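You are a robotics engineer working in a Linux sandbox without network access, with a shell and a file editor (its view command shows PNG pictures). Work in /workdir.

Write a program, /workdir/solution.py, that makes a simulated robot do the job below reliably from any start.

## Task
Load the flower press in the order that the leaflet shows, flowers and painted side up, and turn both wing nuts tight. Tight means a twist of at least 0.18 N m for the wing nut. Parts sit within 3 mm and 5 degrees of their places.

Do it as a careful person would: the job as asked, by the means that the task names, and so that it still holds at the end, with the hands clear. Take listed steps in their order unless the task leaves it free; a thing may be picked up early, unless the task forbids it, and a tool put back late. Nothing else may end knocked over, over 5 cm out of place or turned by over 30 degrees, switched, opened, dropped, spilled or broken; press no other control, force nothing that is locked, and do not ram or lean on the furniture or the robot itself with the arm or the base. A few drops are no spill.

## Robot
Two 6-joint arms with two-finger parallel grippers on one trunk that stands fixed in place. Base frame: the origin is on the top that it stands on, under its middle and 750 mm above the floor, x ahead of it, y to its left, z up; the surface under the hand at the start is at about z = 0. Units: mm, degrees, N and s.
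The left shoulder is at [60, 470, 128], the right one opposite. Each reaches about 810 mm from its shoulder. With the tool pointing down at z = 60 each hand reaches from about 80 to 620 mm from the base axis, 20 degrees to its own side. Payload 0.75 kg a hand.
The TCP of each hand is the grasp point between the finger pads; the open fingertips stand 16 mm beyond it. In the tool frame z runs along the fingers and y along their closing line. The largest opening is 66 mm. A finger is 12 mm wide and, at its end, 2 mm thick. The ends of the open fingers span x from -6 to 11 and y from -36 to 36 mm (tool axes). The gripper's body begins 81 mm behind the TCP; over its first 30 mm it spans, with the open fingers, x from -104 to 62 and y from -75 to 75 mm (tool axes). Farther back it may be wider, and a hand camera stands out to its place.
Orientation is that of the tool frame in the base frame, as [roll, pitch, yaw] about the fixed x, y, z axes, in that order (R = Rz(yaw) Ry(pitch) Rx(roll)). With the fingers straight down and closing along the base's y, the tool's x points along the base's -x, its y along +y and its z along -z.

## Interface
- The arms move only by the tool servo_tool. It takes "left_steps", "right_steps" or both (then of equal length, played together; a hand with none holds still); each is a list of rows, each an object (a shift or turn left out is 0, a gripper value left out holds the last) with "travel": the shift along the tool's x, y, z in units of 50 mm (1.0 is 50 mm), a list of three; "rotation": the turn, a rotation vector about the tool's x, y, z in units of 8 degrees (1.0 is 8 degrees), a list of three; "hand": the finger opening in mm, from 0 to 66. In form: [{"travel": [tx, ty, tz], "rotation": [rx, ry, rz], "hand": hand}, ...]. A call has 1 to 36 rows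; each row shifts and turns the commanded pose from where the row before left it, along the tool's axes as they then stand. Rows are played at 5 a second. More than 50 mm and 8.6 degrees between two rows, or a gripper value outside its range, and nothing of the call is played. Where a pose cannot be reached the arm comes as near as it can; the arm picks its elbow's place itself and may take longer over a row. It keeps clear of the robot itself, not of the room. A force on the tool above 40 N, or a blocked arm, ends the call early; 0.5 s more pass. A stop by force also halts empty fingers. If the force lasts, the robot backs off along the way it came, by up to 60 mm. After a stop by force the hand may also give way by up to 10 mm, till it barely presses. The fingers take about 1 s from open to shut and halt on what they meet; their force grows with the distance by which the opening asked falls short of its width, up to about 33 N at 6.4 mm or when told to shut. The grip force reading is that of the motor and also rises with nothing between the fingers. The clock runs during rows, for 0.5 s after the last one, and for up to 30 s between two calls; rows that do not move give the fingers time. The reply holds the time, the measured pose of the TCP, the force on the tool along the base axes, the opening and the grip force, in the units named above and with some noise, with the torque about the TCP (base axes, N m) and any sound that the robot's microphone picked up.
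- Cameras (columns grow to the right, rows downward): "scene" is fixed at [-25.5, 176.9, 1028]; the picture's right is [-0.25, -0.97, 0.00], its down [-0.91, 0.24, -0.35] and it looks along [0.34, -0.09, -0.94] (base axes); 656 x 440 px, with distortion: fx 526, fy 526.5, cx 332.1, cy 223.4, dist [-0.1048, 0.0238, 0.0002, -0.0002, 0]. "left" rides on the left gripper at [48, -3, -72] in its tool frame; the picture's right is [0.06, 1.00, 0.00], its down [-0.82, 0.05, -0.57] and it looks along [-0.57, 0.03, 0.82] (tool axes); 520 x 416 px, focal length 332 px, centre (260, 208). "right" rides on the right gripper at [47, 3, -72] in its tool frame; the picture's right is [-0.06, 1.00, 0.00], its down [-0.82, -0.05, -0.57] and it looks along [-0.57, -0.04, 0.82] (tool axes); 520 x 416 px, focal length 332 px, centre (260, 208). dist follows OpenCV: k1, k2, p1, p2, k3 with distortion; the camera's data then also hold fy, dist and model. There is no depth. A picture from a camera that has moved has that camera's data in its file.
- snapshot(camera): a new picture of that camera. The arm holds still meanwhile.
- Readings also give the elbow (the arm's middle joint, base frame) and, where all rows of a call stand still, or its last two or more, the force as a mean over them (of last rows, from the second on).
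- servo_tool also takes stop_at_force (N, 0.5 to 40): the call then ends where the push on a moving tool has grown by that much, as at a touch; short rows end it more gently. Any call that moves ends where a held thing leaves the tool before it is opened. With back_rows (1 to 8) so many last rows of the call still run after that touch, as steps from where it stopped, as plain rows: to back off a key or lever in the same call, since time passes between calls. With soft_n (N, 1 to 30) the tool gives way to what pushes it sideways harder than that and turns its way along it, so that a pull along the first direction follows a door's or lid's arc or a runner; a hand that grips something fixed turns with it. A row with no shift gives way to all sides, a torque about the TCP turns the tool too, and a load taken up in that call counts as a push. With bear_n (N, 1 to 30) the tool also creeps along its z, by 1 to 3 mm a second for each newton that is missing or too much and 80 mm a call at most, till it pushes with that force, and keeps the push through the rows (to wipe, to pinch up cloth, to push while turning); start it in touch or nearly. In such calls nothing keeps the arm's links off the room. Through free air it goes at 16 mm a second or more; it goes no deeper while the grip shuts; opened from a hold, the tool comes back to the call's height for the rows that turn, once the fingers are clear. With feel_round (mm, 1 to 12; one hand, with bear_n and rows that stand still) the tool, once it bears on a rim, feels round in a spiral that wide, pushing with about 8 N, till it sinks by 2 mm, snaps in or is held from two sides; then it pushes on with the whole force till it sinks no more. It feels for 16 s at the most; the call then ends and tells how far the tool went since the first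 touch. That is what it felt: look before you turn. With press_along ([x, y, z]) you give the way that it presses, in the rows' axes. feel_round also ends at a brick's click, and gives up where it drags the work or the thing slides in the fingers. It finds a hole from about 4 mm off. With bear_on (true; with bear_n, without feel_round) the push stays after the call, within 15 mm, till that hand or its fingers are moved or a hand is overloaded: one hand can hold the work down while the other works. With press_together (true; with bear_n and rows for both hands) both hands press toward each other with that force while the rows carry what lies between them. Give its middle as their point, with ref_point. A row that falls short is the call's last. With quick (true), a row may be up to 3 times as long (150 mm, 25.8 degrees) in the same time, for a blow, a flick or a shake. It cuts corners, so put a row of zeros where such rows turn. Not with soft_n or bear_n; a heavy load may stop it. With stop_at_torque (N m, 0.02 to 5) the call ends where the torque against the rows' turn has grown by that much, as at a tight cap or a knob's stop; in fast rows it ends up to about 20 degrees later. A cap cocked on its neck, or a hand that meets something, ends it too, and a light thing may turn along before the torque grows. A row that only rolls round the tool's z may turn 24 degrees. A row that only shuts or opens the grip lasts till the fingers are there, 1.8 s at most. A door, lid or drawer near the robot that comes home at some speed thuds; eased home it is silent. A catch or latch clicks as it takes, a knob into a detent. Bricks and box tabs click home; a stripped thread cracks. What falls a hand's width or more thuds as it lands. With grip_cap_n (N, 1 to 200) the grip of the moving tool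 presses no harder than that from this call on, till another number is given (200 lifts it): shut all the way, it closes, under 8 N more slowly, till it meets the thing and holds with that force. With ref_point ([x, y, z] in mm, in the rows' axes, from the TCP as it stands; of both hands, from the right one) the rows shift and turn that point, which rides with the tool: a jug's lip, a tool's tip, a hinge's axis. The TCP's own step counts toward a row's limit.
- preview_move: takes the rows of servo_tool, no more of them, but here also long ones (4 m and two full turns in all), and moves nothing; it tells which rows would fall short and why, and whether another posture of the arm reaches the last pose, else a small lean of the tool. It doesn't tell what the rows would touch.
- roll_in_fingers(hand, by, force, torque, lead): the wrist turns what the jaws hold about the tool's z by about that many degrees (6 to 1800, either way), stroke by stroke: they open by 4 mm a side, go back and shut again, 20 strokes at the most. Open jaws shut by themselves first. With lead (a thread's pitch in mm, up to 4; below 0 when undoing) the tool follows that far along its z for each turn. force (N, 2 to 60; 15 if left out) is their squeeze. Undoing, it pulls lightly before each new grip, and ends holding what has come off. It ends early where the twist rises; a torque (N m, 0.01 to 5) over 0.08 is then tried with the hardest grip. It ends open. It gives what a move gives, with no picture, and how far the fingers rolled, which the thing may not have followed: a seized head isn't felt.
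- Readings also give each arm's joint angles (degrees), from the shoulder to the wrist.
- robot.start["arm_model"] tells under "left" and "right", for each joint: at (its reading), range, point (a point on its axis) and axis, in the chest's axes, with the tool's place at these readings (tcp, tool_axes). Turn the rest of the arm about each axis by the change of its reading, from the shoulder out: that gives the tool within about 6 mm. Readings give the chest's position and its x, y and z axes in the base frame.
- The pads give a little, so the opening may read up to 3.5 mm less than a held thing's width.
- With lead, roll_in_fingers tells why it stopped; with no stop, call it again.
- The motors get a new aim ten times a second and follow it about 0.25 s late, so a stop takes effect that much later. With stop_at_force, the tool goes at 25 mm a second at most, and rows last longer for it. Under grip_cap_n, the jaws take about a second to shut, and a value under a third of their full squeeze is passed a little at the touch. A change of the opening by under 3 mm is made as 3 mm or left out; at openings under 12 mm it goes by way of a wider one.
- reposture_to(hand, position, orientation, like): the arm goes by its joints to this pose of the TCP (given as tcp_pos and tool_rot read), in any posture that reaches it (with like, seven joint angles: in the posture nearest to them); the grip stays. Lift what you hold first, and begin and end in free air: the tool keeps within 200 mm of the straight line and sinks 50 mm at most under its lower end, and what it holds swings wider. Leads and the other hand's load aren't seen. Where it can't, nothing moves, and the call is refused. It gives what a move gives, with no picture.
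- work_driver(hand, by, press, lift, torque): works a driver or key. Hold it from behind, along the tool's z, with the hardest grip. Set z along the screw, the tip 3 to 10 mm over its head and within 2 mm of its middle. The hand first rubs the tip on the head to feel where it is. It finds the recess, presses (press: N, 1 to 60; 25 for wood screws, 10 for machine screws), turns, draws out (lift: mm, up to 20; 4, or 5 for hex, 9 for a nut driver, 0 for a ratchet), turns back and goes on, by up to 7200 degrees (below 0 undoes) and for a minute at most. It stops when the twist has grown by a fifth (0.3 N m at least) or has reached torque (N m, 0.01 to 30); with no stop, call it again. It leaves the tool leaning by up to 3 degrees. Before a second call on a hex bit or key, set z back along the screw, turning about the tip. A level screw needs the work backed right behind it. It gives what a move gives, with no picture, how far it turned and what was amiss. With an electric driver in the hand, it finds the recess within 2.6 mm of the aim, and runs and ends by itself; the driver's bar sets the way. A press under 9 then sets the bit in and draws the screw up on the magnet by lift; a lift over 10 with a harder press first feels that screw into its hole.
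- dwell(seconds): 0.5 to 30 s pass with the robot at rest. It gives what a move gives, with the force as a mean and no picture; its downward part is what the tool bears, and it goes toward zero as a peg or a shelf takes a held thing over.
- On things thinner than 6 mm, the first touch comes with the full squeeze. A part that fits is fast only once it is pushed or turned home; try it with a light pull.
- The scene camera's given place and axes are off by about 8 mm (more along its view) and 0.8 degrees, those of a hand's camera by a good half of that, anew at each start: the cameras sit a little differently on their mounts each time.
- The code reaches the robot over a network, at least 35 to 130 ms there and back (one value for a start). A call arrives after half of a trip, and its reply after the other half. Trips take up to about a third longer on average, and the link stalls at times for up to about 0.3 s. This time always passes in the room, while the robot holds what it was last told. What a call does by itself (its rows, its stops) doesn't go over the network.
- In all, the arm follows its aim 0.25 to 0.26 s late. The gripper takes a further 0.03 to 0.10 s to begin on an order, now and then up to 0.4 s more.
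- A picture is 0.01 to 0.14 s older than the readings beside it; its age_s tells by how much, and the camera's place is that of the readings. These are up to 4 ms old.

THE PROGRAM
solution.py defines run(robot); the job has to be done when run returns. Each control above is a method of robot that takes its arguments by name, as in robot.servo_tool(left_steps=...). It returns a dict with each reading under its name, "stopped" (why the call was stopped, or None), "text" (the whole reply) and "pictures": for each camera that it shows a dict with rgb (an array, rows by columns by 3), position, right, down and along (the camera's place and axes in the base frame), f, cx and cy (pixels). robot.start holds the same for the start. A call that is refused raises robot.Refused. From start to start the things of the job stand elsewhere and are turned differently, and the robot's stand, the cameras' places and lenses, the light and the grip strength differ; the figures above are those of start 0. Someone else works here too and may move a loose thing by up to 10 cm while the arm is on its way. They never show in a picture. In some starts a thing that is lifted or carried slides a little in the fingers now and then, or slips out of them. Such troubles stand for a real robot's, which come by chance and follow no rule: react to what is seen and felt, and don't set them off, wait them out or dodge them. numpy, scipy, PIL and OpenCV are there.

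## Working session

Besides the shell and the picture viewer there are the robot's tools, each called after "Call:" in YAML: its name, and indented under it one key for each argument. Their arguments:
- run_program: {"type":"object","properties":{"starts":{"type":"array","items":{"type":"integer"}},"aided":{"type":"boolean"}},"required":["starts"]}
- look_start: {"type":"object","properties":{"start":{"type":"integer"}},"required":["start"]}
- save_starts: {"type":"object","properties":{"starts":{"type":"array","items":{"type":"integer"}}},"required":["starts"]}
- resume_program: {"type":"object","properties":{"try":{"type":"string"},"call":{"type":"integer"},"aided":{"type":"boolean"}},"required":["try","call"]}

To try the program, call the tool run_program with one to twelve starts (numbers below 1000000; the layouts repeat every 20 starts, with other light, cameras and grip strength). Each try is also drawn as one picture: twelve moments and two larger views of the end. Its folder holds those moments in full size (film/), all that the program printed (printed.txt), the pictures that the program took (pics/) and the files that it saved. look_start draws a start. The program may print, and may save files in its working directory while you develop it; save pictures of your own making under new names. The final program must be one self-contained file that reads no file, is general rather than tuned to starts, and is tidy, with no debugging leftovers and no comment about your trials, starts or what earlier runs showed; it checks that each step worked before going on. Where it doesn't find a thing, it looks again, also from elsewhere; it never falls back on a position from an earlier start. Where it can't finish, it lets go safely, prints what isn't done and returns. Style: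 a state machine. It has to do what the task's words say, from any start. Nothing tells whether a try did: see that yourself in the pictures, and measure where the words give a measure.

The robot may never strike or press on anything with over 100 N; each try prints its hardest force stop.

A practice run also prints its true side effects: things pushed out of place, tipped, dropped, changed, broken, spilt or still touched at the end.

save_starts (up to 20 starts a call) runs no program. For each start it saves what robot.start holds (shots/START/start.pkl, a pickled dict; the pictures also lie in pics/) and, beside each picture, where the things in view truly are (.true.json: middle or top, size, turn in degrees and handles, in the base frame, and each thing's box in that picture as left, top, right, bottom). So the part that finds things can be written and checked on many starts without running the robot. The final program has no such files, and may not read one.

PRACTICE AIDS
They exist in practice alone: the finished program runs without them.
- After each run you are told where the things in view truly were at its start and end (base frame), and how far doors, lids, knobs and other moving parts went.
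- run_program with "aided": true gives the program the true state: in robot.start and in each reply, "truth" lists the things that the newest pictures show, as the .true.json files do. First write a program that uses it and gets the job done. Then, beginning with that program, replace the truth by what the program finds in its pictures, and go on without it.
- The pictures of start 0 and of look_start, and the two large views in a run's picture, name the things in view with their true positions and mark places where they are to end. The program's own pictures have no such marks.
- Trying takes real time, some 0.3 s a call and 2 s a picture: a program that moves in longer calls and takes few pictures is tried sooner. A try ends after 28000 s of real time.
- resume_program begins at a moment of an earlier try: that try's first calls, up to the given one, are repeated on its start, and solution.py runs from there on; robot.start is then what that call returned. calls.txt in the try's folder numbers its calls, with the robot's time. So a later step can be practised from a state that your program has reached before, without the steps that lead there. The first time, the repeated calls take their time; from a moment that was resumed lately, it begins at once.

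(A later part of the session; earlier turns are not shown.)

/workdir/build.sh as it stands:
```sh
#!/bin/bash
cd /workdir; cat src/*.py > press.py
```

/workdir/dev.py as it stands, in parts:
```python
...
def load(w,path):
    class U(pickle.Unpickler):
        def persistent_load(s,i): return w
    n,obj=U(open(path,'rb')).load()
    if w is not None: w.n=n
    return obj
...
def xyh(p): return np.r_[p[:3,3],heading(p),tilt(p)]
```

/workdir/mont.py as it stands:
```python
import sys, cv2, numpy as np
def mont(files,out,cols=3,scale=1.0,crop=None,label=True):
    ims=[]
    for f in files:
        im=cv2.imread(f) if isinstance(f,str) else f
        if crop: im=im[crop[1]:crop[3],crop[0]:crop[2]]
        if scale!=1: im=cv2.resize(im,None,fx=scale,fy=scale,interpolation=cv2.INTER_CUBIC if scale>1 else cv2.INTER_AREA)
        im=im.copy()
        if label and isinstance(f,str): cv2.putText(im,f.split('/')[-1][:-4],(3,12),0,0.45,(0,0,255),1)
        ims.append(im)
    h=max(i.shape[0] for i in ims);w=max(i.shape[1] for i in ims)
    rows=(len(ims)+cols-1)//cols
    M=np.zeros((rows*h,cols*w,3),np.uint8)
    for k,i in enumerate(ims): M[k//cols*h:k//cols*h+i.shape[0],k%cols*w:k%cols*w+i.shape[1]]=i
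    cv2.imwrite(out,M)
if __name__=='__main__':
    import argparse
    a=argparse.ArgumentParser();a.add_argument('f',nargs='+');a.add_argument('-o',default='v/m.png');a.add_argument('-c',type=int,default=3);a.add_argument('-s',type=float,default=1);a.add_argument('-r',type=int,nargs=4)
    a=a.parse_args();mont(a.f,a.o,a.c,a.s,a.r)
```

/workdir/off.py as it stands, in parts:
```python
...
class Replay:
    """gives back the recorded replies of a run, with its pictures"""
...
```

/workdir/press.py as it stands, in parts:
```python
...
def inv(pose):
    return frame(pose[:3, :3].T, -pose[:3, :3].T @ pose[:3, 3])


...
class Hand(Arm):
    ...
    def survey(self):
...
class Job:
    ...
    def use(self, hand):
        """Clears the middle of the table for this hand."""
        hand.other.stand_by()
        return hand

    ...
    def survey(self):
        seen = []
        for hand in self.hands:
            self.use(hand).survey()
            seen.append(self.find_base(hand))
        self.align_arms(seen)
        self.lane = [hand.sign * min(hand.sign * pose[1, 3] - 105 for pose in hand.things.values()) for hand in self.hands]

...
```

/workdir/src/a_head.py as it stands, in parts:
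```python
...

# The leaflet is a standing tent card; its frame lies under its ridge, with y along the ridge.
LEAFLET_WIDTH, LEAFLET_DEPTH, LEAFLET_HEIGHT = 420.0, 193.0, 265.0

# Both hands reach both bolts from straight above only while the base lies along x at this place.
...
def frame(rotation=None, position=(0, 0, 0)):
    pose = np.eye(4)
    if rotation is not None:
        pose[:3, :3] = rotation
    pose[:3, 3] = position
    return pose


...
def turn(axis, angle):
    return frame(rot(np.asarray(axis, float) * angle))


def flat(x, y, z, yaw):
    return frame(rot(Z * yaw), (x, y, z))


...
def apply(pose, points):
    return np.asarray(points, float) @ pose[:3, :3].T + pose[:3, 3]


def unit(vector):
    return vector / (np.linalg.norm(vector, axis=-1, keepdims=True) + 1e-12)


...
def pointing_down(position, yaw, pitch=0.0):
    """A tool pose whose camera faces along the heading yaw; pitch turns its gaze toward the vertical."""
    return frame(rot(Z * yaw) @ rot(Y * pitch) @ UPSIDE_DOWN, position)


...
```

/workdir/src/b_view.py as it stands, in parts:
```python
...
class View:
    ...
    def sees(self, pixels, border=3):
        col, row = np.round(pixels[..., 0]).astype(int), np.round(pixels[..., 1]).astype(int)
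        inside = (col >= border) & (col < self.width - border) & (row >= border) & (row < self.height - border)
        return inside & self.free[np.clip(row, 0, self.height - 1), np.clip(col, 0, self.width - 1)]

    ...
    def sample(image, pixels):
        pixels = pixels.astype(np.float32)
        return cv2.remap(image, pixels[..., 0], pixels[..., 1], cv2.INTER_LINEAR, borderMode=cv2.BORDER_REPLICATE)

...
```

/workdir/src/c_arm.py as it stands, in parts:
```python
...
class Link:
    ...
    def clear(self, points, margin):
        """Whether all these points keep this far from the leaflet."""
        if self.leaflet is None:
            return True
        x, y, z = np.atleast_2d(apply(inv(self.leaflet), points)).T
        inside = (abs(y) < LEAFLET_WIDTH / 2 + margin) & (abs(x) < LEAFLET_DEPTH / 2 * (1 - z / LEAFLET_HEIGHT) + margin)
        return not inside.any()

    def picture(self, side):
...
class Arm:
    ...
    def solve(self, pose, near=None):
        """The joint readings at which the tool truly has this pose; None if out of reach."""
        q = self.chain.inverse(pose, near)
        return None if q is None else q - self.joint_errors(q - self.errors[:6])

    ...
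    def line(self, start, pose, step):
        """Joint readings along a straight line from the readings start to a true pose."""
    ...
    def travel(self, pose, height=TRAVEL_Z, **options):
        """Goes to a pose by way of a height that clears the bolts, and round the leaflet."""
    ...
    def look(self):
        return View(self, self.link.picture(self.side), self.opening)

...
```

Call:
run_program:
  starts: [0,13,15]
  aided: true

```text
start 0: the program ran to its end; ended at 45 s after 23 calls; force stops 0; side effects: none; picture: runs/032_start0/film.png
truly, at the start (base frame, mm): flower press base middle [343.0, -36.0, 41.0], turned 4.0 degrees; corrugated card middle [241.0, 291.0, 16.0], turned -84.0 degrees; lavender blotter middle [395.0, -220.0, 16.0], turned -91.0 degrees; corrugated card middle [315.0, 297.0, 16.0], turned -85.0 degrees; fern blotter middle [245.0, -220.0, 16.0], turned -90.0 degrees; corrugated card middle [391.0, 304.0, 16.0], turned -86.0 degrees; daisy blotter middle [319.0, -220.0, 16.0], turned -89.0 degrees; corrugated card middle [464.0, 310.0, 16.0], turned -87.0 degrees; painted top board middle [469.0, -220.0, 19.0], turned -90.0 degrees; bobbin spacer middle [344.0, 447.0, 12.0], turned -91.0 degrees; washer middle [247.0, -350.0, 15.0], turned -90.0 degrees; bobbin spacer middle [390.0, 429.0, 12.0], turned 105.0 degrees; washer middle [302.0, -350.0, 15.0], turned -90.0 degrees; wing nut middle [356.0, -377.0, 12.0], turned -28.0 degrees; wing nut middle [549.0, -217.0, 6.0], turned 83.0 degrees; blotter tray middle [357.0, -255.0, 9.0], turned -90.0 degrees
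truly, at the end (base frame, mm): flower press base middle [343.0, -36.0, 41.0], turned 4.0 degrees; corrugated card middle [241.0, 291.0, 16.0], turned -84.0 degrees; lavender blotter middle [395.0, -220.0, 16.0], turned -91.0 degrees; corrugated card middle [315.0, 297.0, 16.0], turned -85.0 degrees; fern blotter middle [245.0, -220.0, 16.0], turned -90.0 degrees; corrugated card middle [391.0, 304.0, 16.0], turned -86.0 degrees; daisy blotter middle [319.0, -220.0, 16.0], turned -89.0 degrees; corrugated card middle [464.0, 310.0, 16.0], turned -87.0 degrees; painted top board middle [469.0, -220.0, 19.0], turned -90.0 degrees; bobbin spacer middle [344.0, 447.0, 12.0], turned -91.0 degrees; washer middle [247.0, -350.0, 15.0], turned -90.0 degrees; bobbin spacer middle [390.0, 429.0, 12.0], turned 105.0 degrees; washer middle [302.0, -350.0, 15.0], turned -90.0 degrees; wing nut middle [549.0, -217.0, 6.0], turned 83.0 degrees; blotter tray middle [357.0, -255.0, 9.0], turned -90.0 degrees; card tray middle [350.0, 335.0, 7.0], turned -85.0 degrees

start 13: the program ran to its end; ended at 46 s after 23 calls; force stops 0; side effects: none; picture: runs/032_start13/film.png
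truly, at the start (base frame, mm): flower press base middle [339.0, 128.0, 41.0], turned 20.0 degrees; corrugated card middle [245.0, 320.0, 16.0], turned -89.0 degrees; lavender blotter middle [395.0, -220.0, 16.0], turned -91.0 degrees; corrugated card middle [319.0, 320.0, 16.0], turned -89.0 degrees; fern blotter middle [245.0, -220.0, 16.0], turned -90.0 degrees; corrugated card middle [395.0, 320.0, 16.0], turned -91.0 degrees; daisy blotter middle [319.0, -220.0, 16.0], turned -89.0 degrees; corrugated card middle [469.0, 320.0, 16.0], turned -91.0 degrees; painted top board middle [469.0, -220.0, 19.0], turned -90.0 degrees; bobbin spacer middle [297.0, 450.0, 12.0], turned -90.0 degrees; washer middle [247.0, -350.0, 15.0], turned -90.0 degrees; bobbin spacer middle [374.0, 500.0, 7.0], turned -114.0 degrees; washer middle [302.0, -350.0, 15.0], turned -90.0 degrees; wing nut middle [396.0, -340.0, 12.0], turned -171.0 degrees; wing nut middle [607.0, -357.0, 6.0], turned -57.0 degrees; blotter tray middle [357.0, -255.0, 9.0], turned -90.0 degrees
truly, at the end (base frame, mm): flower press base middle [339.0, 128.0, 41.0], turned 20.0 degrees; corrugated card middle [245.0, 320.0, 16.0], turned -89.0 degrees; lavender blotter middle [395.0, -220.0, 16.0], turned -91.0 degrees; corrugated card middle [319.0, 320.0, 16.0], turned -89.0 degrees; fern blotter middle [245.0, -220.0, 16.0], turned -90.0 degrees; corrugated card middle [395.0, 320.0, 16.0], turned -91.0 degrees; daisy blotter middle [319.0, -220.0, 16.0], turned -89.0 degrees; corrugated card middle [469.0, 320.0, 16.0], turned -91.0 degrees; painted top board middle [469.0, -220.0, 19.0], turned -90.0 degrees; bobbin spacer middle [297.0, 450.0, 12.0], turned -90.0 degrees; washer middle [247.0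, -350.0, 15.0], turned -90.0 degrees; bobbin spacer middle [374.0, 500.0, 7.0], turned -114.0 degrees; washer middle [302.0, -350.0, 15.0], turned -90.0 degrees; wing nut middle [396.0, -340.0, 12.0], turned -171.0 degrees; wing nut middle [607.0, -357.0, 6.0], turned -57.0 degrees; blotter tray middle [357.0, -255.0, 9.0], turned -90.0 degrees

start 15: the program ran to its end; ended at 44 s after 23 calls; force stops 0; side effects: none; picture: runs/032_start15/film.png
truly, at the start (base frame, mm): flower press base middle [391.0, -31.0, 41.0], turned -24.0 degrees; corrugated card middle [245.0, 220.0, 16.0], turned -89.0 degrees; lavender blotter middle [391.0, -325.0, 16.0], turned -88.0 degrees; corrugated card middle [319.0, 220.0, 16.0], turned -90.0 degrees; fern blotter middle [241.0, -333.0, 16.0], turned -87.0 degrees; corrugated card middle [395.0, 220.0, 16.0], turned -91.0 degrees; daisy blotter middle [315.0, -329.0, 16.0], turned -86.0 degrees; corrugated card middle [469.0, 220.0, 16.0], turned -92.0 degrees; painted top board middle [465.0, -321.0, 19.0], turned -87.0 degrees; bobbin spacer middle [345.0, 402.0, 7.0], turned -113.0 degrees; washer middle [250.0, -463.0, 15.0], turned -87.0 degrees; bobbin spacer middle [414.0, 400.0, 7.0], turned 70.0 degrees; washer middle [305.0, -460.0, 15.0], turned -87.0 degrees; wing nut middle [360.0, -455.0, 12.0], turned 111.0 degrees; wing nut middle [490.0, -468.0, 12.0], turned 3.0 degrees; blotter tray middle [355.0, -362.0, 9.0], turned -87.0 degrees
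truly, at the end (base frame, mm): flower press base middle [391.0, -31.0, 41.0], turned -24.0 degrees; corrugated card middle [245.0, 220.0, 16.0], turned -89.0 degrees; lavender blotter middle [391.0, -325.0, 16.0], turned -88.0 degrees; corrugated card middle [319.0, 220.0, 16.0], turned -90.0 degrees; fern blotter middle [241.0, -333.0, 16.0], turned -87.0 degrees; corrugated card middle [395.0, 220.0, 16.0], turned -91.0 degrees; daisy blotter middle [315.0, -329.0, 16.0], turned -86.0 degrees; corrugated card middle [469.0, 220.0, 16.0], turned -92.0 degrees; painted top board middle [465.0, -321.0, 19.0], turned -87.0 degrees; bobbin spacer middle [345.0, 402.0, 7.0], turned -113.0 degrees; washer middle [250.0, -463.0, 15.0], turned -87.0 degrees; washer middle [305.0, -460.0, 15.0], turned -87.0 degrees; wing nut middle [360.0, -455.0, 12.0], turned 111.0 degrees; wing nut middle [490.0, -468.0, 12.0], turned 3.0 degrees; card tray middle [357.0, 255.0, 7.0], turned -90.0 degrees; blotter tray middle [355.0, -362.0, 9.0], turned -87.0 degrees
```

```bash
cd /workdir && for d in $(ls -d runs/* | tail -3); do echo == $d; cut -c1-200 $d/out.txt; done
```

```text
== runs/032_start0
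Traceback (most recent call last):
  File "/workdir/hk.py", line 25, in run
    try: f(robot)
         ~^^^^^^^
  File "solution.py", line 12, in run
    pr('leaflet',xyh(J.link.leaflet)); J.base=flat(300,0,14,0)
                 ~~~^^^^^^^^^^^^^^^^
  File "/workdir/dev.py", line 60, in xyh
    def xyh(p): return np.r_[p[:3,3],heading(p),tilt(p)]
                             ~^^^^^^
TypeError: 'NoneType' object is not subscriptable

== runs/032_start13
Traceback (most recent call last):
  File "/workdir/hk.py", line 25, in run
    try: f(robot)
         ~^^^^^^^
  File "solution.py", line 12, in run
    pr('leaflet',xyh(J.link.leaflet)); J.base=flat(300,0,14,0)
                 ~~~^^^^^^^^^^^^^^^^
  File "/workdir/dev.py", line 60, in xyh
    def xyh(p): return np.r_[p[:3,3],heading(p),tilt(p)]
                             ~^^^^^^
TypeError: 'NoneType' object is not subscriptable

== runs/032_start15
Traceback (most recent call last):
  File "/workdir/hk.py", line 25, in run
    try: f(robot)
         ~^^^^^^^
  File "solution.py", line 12, in run
    pr('leaflet',xyh(J.link.leaflet)); J.base=flat(300,0,14,0)
                 ~~~^^^^^^^^^^^^^^^^
  File "/workdir/dev.py", line 60, in xyh
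    def xyh(p): return np.r_[p[:3,3],heading(p),tilt(p)]
                             ~^^^^^^
TypeError: 'NoneType' object is not subscriptable
```

```bash
cd /workdir && python3 mont.py $(for d in runs/032_start0 runs/032_start15; do ls $d/pics/*right.png | tail -4; done) -o v/m.png -c 4 -s 0.9; grep -h -o '"name": "press leaflet"[^}]*}' shots/*/pics/*.true.json | cut -c25-150 | sort | uniq | head -30
```

```text
 "centre": [630.0, -50.0, 133.0], "size": [420.0, 193.0, 265.0], "yaw": -90.0, "tilt": 0, "foot_top_z": [0.0, 265.0], "box": [
```

View /workdir/v/m.png

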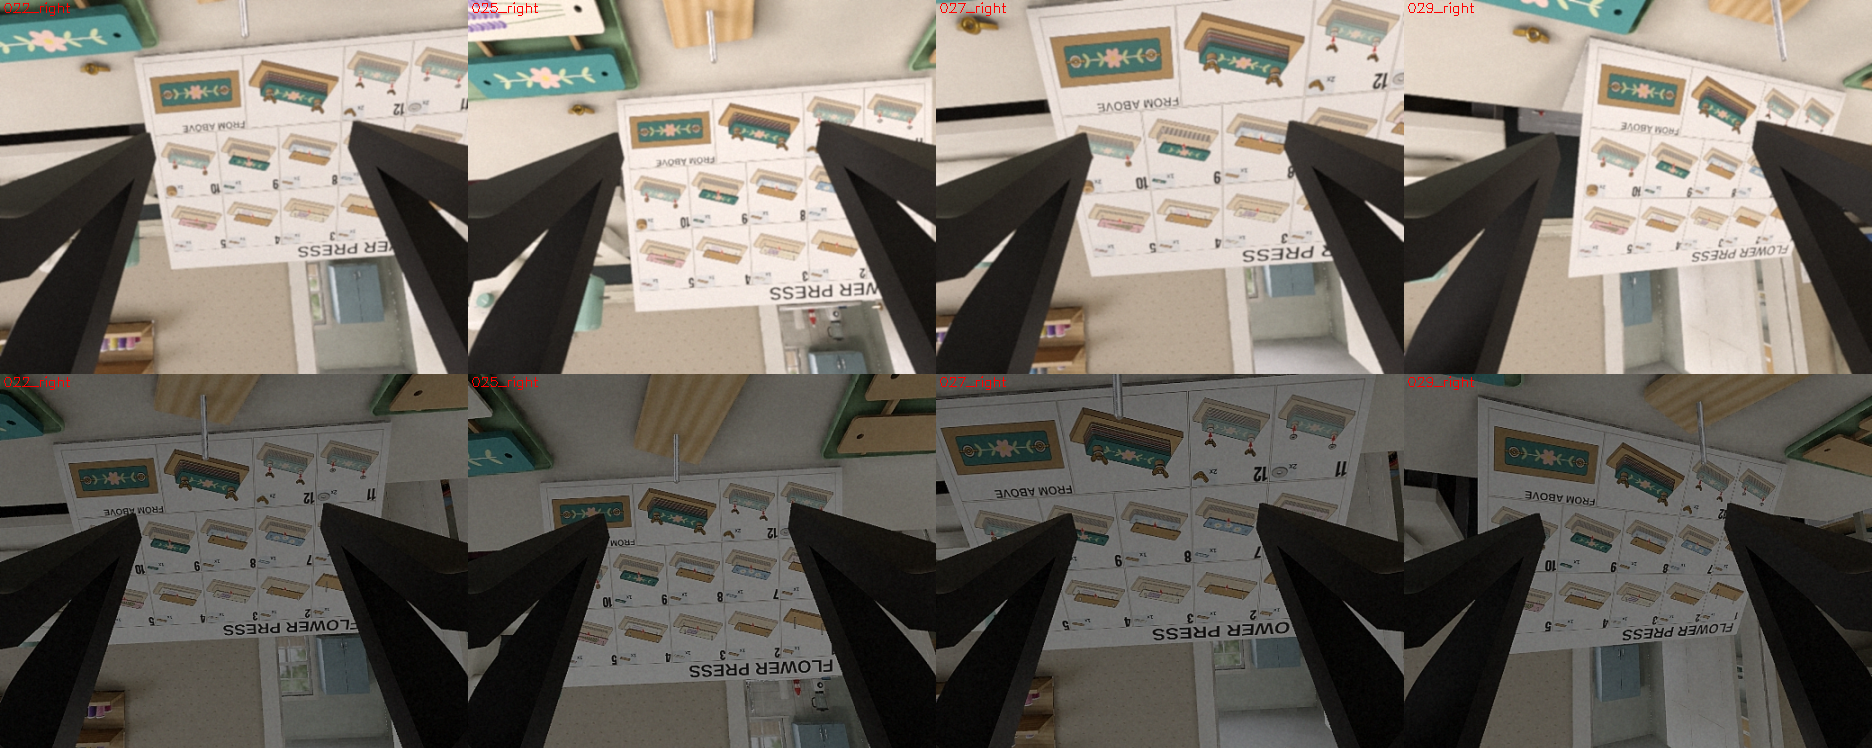

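```bash
cd /workdir && cat > t17.py <<'E'
from off import *
def tri(obs):
    A=np.zeros((3,3));b=np.zeros(3)
    for (raw,cam,f,c),u in obs:
        d=unit(cam[:3,:3]@np.r_[(np.array(u)/.9-c)/f,1]); M=np.eye(3)-np.outer(d,d); A+=M;b+=M@cam[:3,3]
    return np.linalg.solve(A,b)
_,V=pickle.load(open('runs/032_start0/leaf.pkl','rb'))
print(tri([(V[0],(137,57)),(V[1],(150,100)),(V[3],(186,38))]),tri([(V[0],(171,268)),(V[1],(168,311)),(V[2],(156,275)),(V[3],(165,277))]))
_,W=pickle.load(open('runs/032_start15/leaf.pkl','rb'))
print(tri([(W[0],(54,69)),(W[1],(73,108)),(W[3],(75,23))]),tri([(W[0],(390,48)),(W[1],(375,94)),(W[3],(381,89))]))
E
python3 t17.py
```

```text
[ 536.46 -166.89    1.47] [ 681.84 -165.98  264.72]
[ 541.15 -267.07    1.46] [548.23 156.51  -0.82]
```

```bash
cd /workdir && cat > t18.py <<'E'
from off import *
ims=[]
for d,L,ks in (('0',flat(537,43.5,0,-1),(1,3)),('15',flat(544,-55,0,-1),(0,1))):
    _,V=pickle.load(open(f'runs/032_start{d}/leaf.pkl','rb'))
    for k in ks:
        raw,cam,f,c=V[k]
        y,s=np.meshgrid(np.arange(220,-220,-.6),np.arange(310,-10,-.6))
        p=apply(inv(cam)@L@turn(Y,28),np.dstack([0*y,y,s])); px=(p[...,:2]/p[...,2:]*f+c).astype(np.float32)
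        im=cv2.remap(raw,px[...,0],px[...,1],cv2.INTER_CUBIC).astype(float); im=np.clip(im/np.percentile(im,85,axis=(0,1))*235,0,255).astype(np.uint8)[...,::-1].copy()
        for yy in range(-200,201,50): cv2.line(im,(int((220-yy)/.6),0),(int((220-yy)/.6),600),(0,0,255),1)
        for ss in range(0,301,50): cv2.line(im,(0,int((310-ss)/.6)),(800,int((310-ss)/.6)),(0,0,255),1)
        ims.append(im)
cv2.imwrite('v/m.png',np.vstack([np.hstack(ims[:2]),np.hstack(ims[2:])]))
E
python3 t18.py
```

```text
(no output)
```

View /workdir/v/m.png

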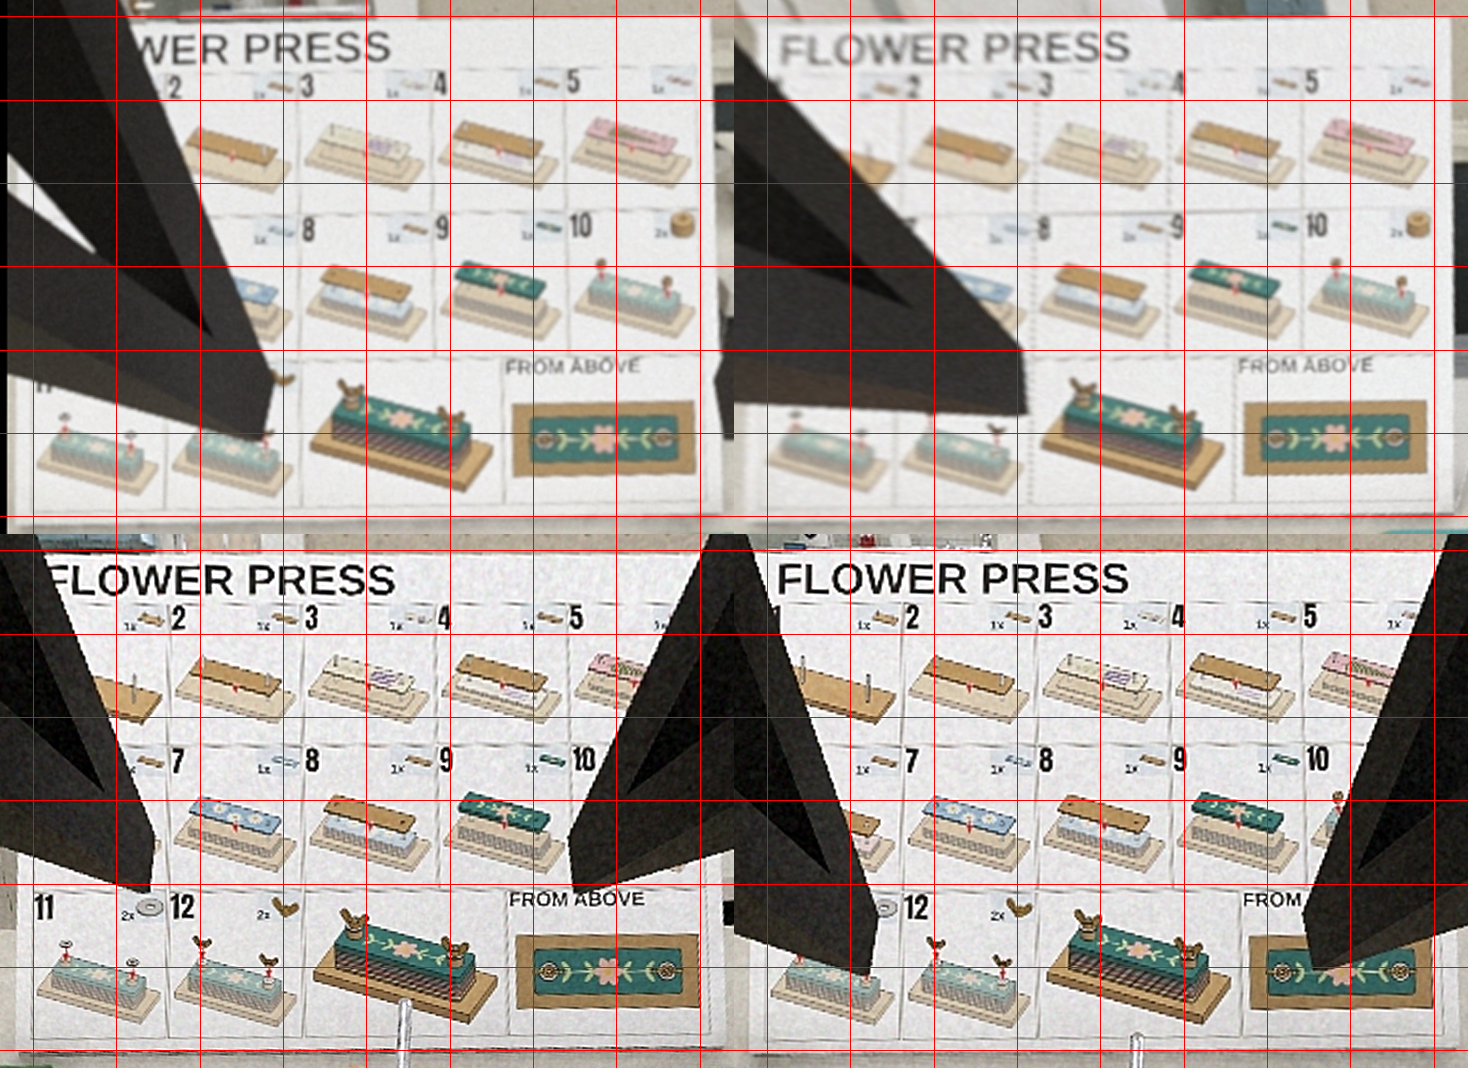

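```bash
cd /workdir && python3 - <<'E'
s=open('src/a_head.py').read()
s=s.replace('''# The leaflet is a standing tent card; its frame lies under its ridge, with y along the ridge.
LEAFLET_WIDTH, LEAFLET_DEPTH, LEAFLET_HEIGHT = 420.0, 193.0, 265.0
''','''# The leaflet is a standing tent card. Its frame lies in the middle of its front foot, with x toward its back.
LEAFLET_WIDTH, LEAFLET_DEPTH, LEAFLET_HEIGHT, LEAFLET_LEAN = 420.0, 193.0, 265.0, 28.0
''')
open('src/a_head.py','w').write(s)
s=open('src/c_arm.py').read()
s=s.replace('''        inside = (abs(y) < LEAFLET_WIDTH / 2 + margin) & (abs(x) < LEAFLET_DEPTH / 2 * (1 - z / LEAFLET_HEIGHT) + margin)
        return not inside.any()
''','''        behind = x > z * np.tan(np.radians(LEAFLET_LEAN)) - margin
        return not (behind & (abs(y) < LEAFLET_WIDTH / 2 + margin) & (z < LEAFLET_HEIGHT + margin)).any()
''')
open('src/c_arm.py','w').write(s)
s=open('src/a_head.py').read()
s=s.replace('LEAFLET_WIDTH, LEAFLET_DEPTH, LEAFLET_HEIGHT, LEAFLET_LEAN = 420.0, 193.0, 265.0, 28.0','LEAFLET_WIDTH, LEAFLET_HEIGHT, LEAFLET_LEAN = 420.0, 265.0, 28.0')
open('src/a_head.py','w').write(s)
E
cat >> src/b_view.py <<'E'


# ---------------------------------------------------------------- the leaflet

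# The plates as the leaflet draws them: log(red / green), log(blue / green) and brightness against the paper.
DRAWN = {"card": (0.17, -0.42, 0.8), "lavender": (0.03, -0.04, 0.93), "fern": (0.13, -0.06, 0.77),
         "daisy": (-0.06, 0.08, 0.87), "board": (-0.25, -0.13, 0.55)}


def stroke(y, height, length, slope=0.0):
    """Points along a line on the leaflet's sheet, given by its middle, in the leaflet's frame."""
    along = np.linspace(-length / 2, length / 2, 14)
    return apply(turn(Y, LEAFLET_LEAN), np.c_[0 * along, y + along, height + slope * along])


def locate_leaflet(views):
    """The leaflet's pose, found by its two drawings of the finished press, and how well they match (0 to 1)."""
    teal = np.vstack([stroke(-143, 38, 80), stroke(-143, 57, 80), stroke(-22, 53, 70, 0.25)])
    brown = np.vstack([stroke(-143, 29, 100), stroke(-143, 66, 100), stroke(-15, 29, 80, 0.24)])
    paper = np.vstack([stroke(-143, 16, 100), stroke(-143, 79, 100), stroke(-15, 14, 80, 0.24)])
    layers = []
    for view in views:
        tints = [np.clip(-view.red / 0.3, 0, 1), np.clip(-view.blue / 0.35, 0, 1) * (view.red > 0)]
        layers += [(view, image.astype(np.float32), points)
                   for image, points in zip(tints + [1 - np.maximum(*tints)], (teal, brown, paper))]

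    def search(middle, reach, step):
        xs, ys, yaws = (np.arange(m - r, m + r + 0.1, s) for m, r, s in zip(middle, reach, step))
        places, best = np.array([(x, y, 0) for x in xs for y in ys]), (-1, middle)
        for yaw in yaws:
            hits, seen = np.zeros((2, len(layers), len(places)))
            for i, (view, image, points) in enumerate(layers):
                pixels = view.pixels(apply(turn(Z, yaw), points) + places[:, None])
                visible = view.sees(pixels)
                hits[i], seen[i] = (view.sample(image, pixels) * visible).mean(1), visible.mean(1)
            hits, seen = (values.reshape(-1, 3, len(places)).sum(0) for values in (hits, seen))
            score = (hits / np.maximum(seen, 0.9)).prod(0) ** (1 / 3)
            best = max(best, (score.max(), (*places[score.argmax(), :2], yaw)))
        return best

    score, (x, y, yaw) = search(search((550, 20, 0), (102, 228, 16), (6, 8, 8))[1], (9, 9, 6), (1.5, 1.5, 1))
    return flat(x, y, 0, yaw), score


def read_leaflet(views, leaflet):
    """The plates that panels 2 to 9 show, in order; None if they are not plain to see."""
    order = []
    for panel in range(1, 9):
        y, height = 161 - 79.5 * (panel % 5), 226.5 - 85 * (panel // 5)
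        plate = np.array([stroke(y, height + up, 40, 0.25) for up in (-2, 0, 2, 4)])
        paper = np.array([stroke(y, height + 19, 24), stroke(y + 12, height - 30, 24)])
        colours = []
        for view in views:
            pixels = [view.pixels(apply(leaflet, points)) for points in (plate, paper)]
            if all(view.sees(patch).all() for patch in pixels):
                drawn, white = (view.sample(view.rgb, patch).mean((0, 1)) for patch in pixels)
                red, green, blue = drawn / white
                colours.append((np.log(red / green), np.log(blue / green), max(red, green, blue)))
        if not colours:
            return None
        DEBUG.append(np.mean(colours, 0))
        order.append(min(DRAWN, key=lambda kind: np.linalg.norm((np.mean(colours, 0) - DRAWN[kind]) * [1, 1, 0.5])))
    return order if sorted(order) == sorted(["card"] * 3 + list(DRAWN)) else None
DEBUG=[]
E
./build.sh
cat > t19.py <<'E'
from off import *
from dev import *
import os
os.chdir('v')
for s in (0,13,15):
    w=Replay(f'/workdir/runs/032_start{s}'); J=Job(w); h=J.use(J.right); h.survey(); vs=[]
    for pos,yaw,pitch in (((300,-40,200),0,-45),((300,-40,240),0,-30),((380,-40,170),0,-50),((330,-200,200),25,-45)):
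        h.travel(pointing_down(pos,yaw,pitch),rest=2); vs.append(h.look())
    for sel in ([0],[1],[0,3],[0,1,2,3]):
        t=time.time(); L,sc=locate_leaflet([vs[i] for i in sel]); print(s,sel,xyh(L),round(sc,2),round(time.time()-t,1))
    P.DEBUG.clear(); print(read_leaflet(vs,L)); print(np.array(P.DEBUG))
E
python3 t19.py
```

```text
0 [0] [542.5  46.    0.   -3.    0. ] 0.87 0.1
0 [1] [541.  46.   0.  -3.   0.] 0.85 0.1
0 [0, 3] [539.5  44.5   0.   -2.    0. ] 0.87 0.2
0 [0, 1, 2, 3] [539.5  46.    0.   -2.    0. ] 0.87 0.3
None
[[ 0.09 -0.13  0.86]
 [ 0.03 -0.04  0.89]
 [ 0.17 -0.29  0.8 ]
 [ 0.13 -0.04  0.82]]
13 [0] [548.5  69.    0.   -5.    0. ] 0.91 0.1
13 [1] [547.   68.5   0.   -5.    0. ] 0.9 0.1
13 [0, 3] [547.  69.   0.  -5.   0.] 0.9 0.2
13 [0, 1, 2, 3] [547.  69.   0.  -5.   0.] 0.9 0.3
None
[[ 0.07 -0.1   0.86]
 [ 0.04 -0.05  0.86]
 [ 0.2  -0.34  0.76]
 [ 0.15 -0.06  0.76]]
15 [0] [553. -56.   0.  -4.   0.] 0.93 0.1
15 [1] [553. -53.   0.  -5.   0.] 0.81 0.1
15 [0, 3] [550.  -54.5   0.   -3.    0. ] 0.94 0.2
15 [0, 1, 2, 3] [550. -55.   0.  -3.   0.] 0.94 0.3
None
[[ 0.14 -0.22  0.81]
 [ 0.04 -0.05  0.86]
 [ 0.19 -0.35  0.78]]
```

```bash
cd /workdir && ls && wc -l src/*.py
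```

```text
__pycache__
build.sh
cal0.pkl
cal1.py
cal2.py
cal3.pkl
cal3.py
cal6.pkl
calb0.pkl
calb3.pkl
calb6.pkl
col.py
dev.py
exp1.py
fing.py
fing2.py
hk.py
lib.py
mont.py
nx.py
off.py
pics
press.py
ringviews.pkl
runs
shots
small0.pkl
small1.pkl
small10.pkl
small11.pkl
small12.pkl
small15.pkl
small16.pkl
small9.pkl
solution.py
src
start0
t1.py
t10.py
t11.py
t12.py
t13.py
t14.py
t15.py
t16.py
t17.py
t18.py
t19.py
t2.py
t3.py
t4.py
t5.py
t6.py
t7.py
t8.py
t9.py
v
vis0.py
  212 src/a_head.py
  552 src/b_view.py
  307 src/c_arm.py
   64 src/d_hand.py
  141 src/e_job.py
  107 src/f_plates.py
  145 src/g_nuts.py
 1528 total
```

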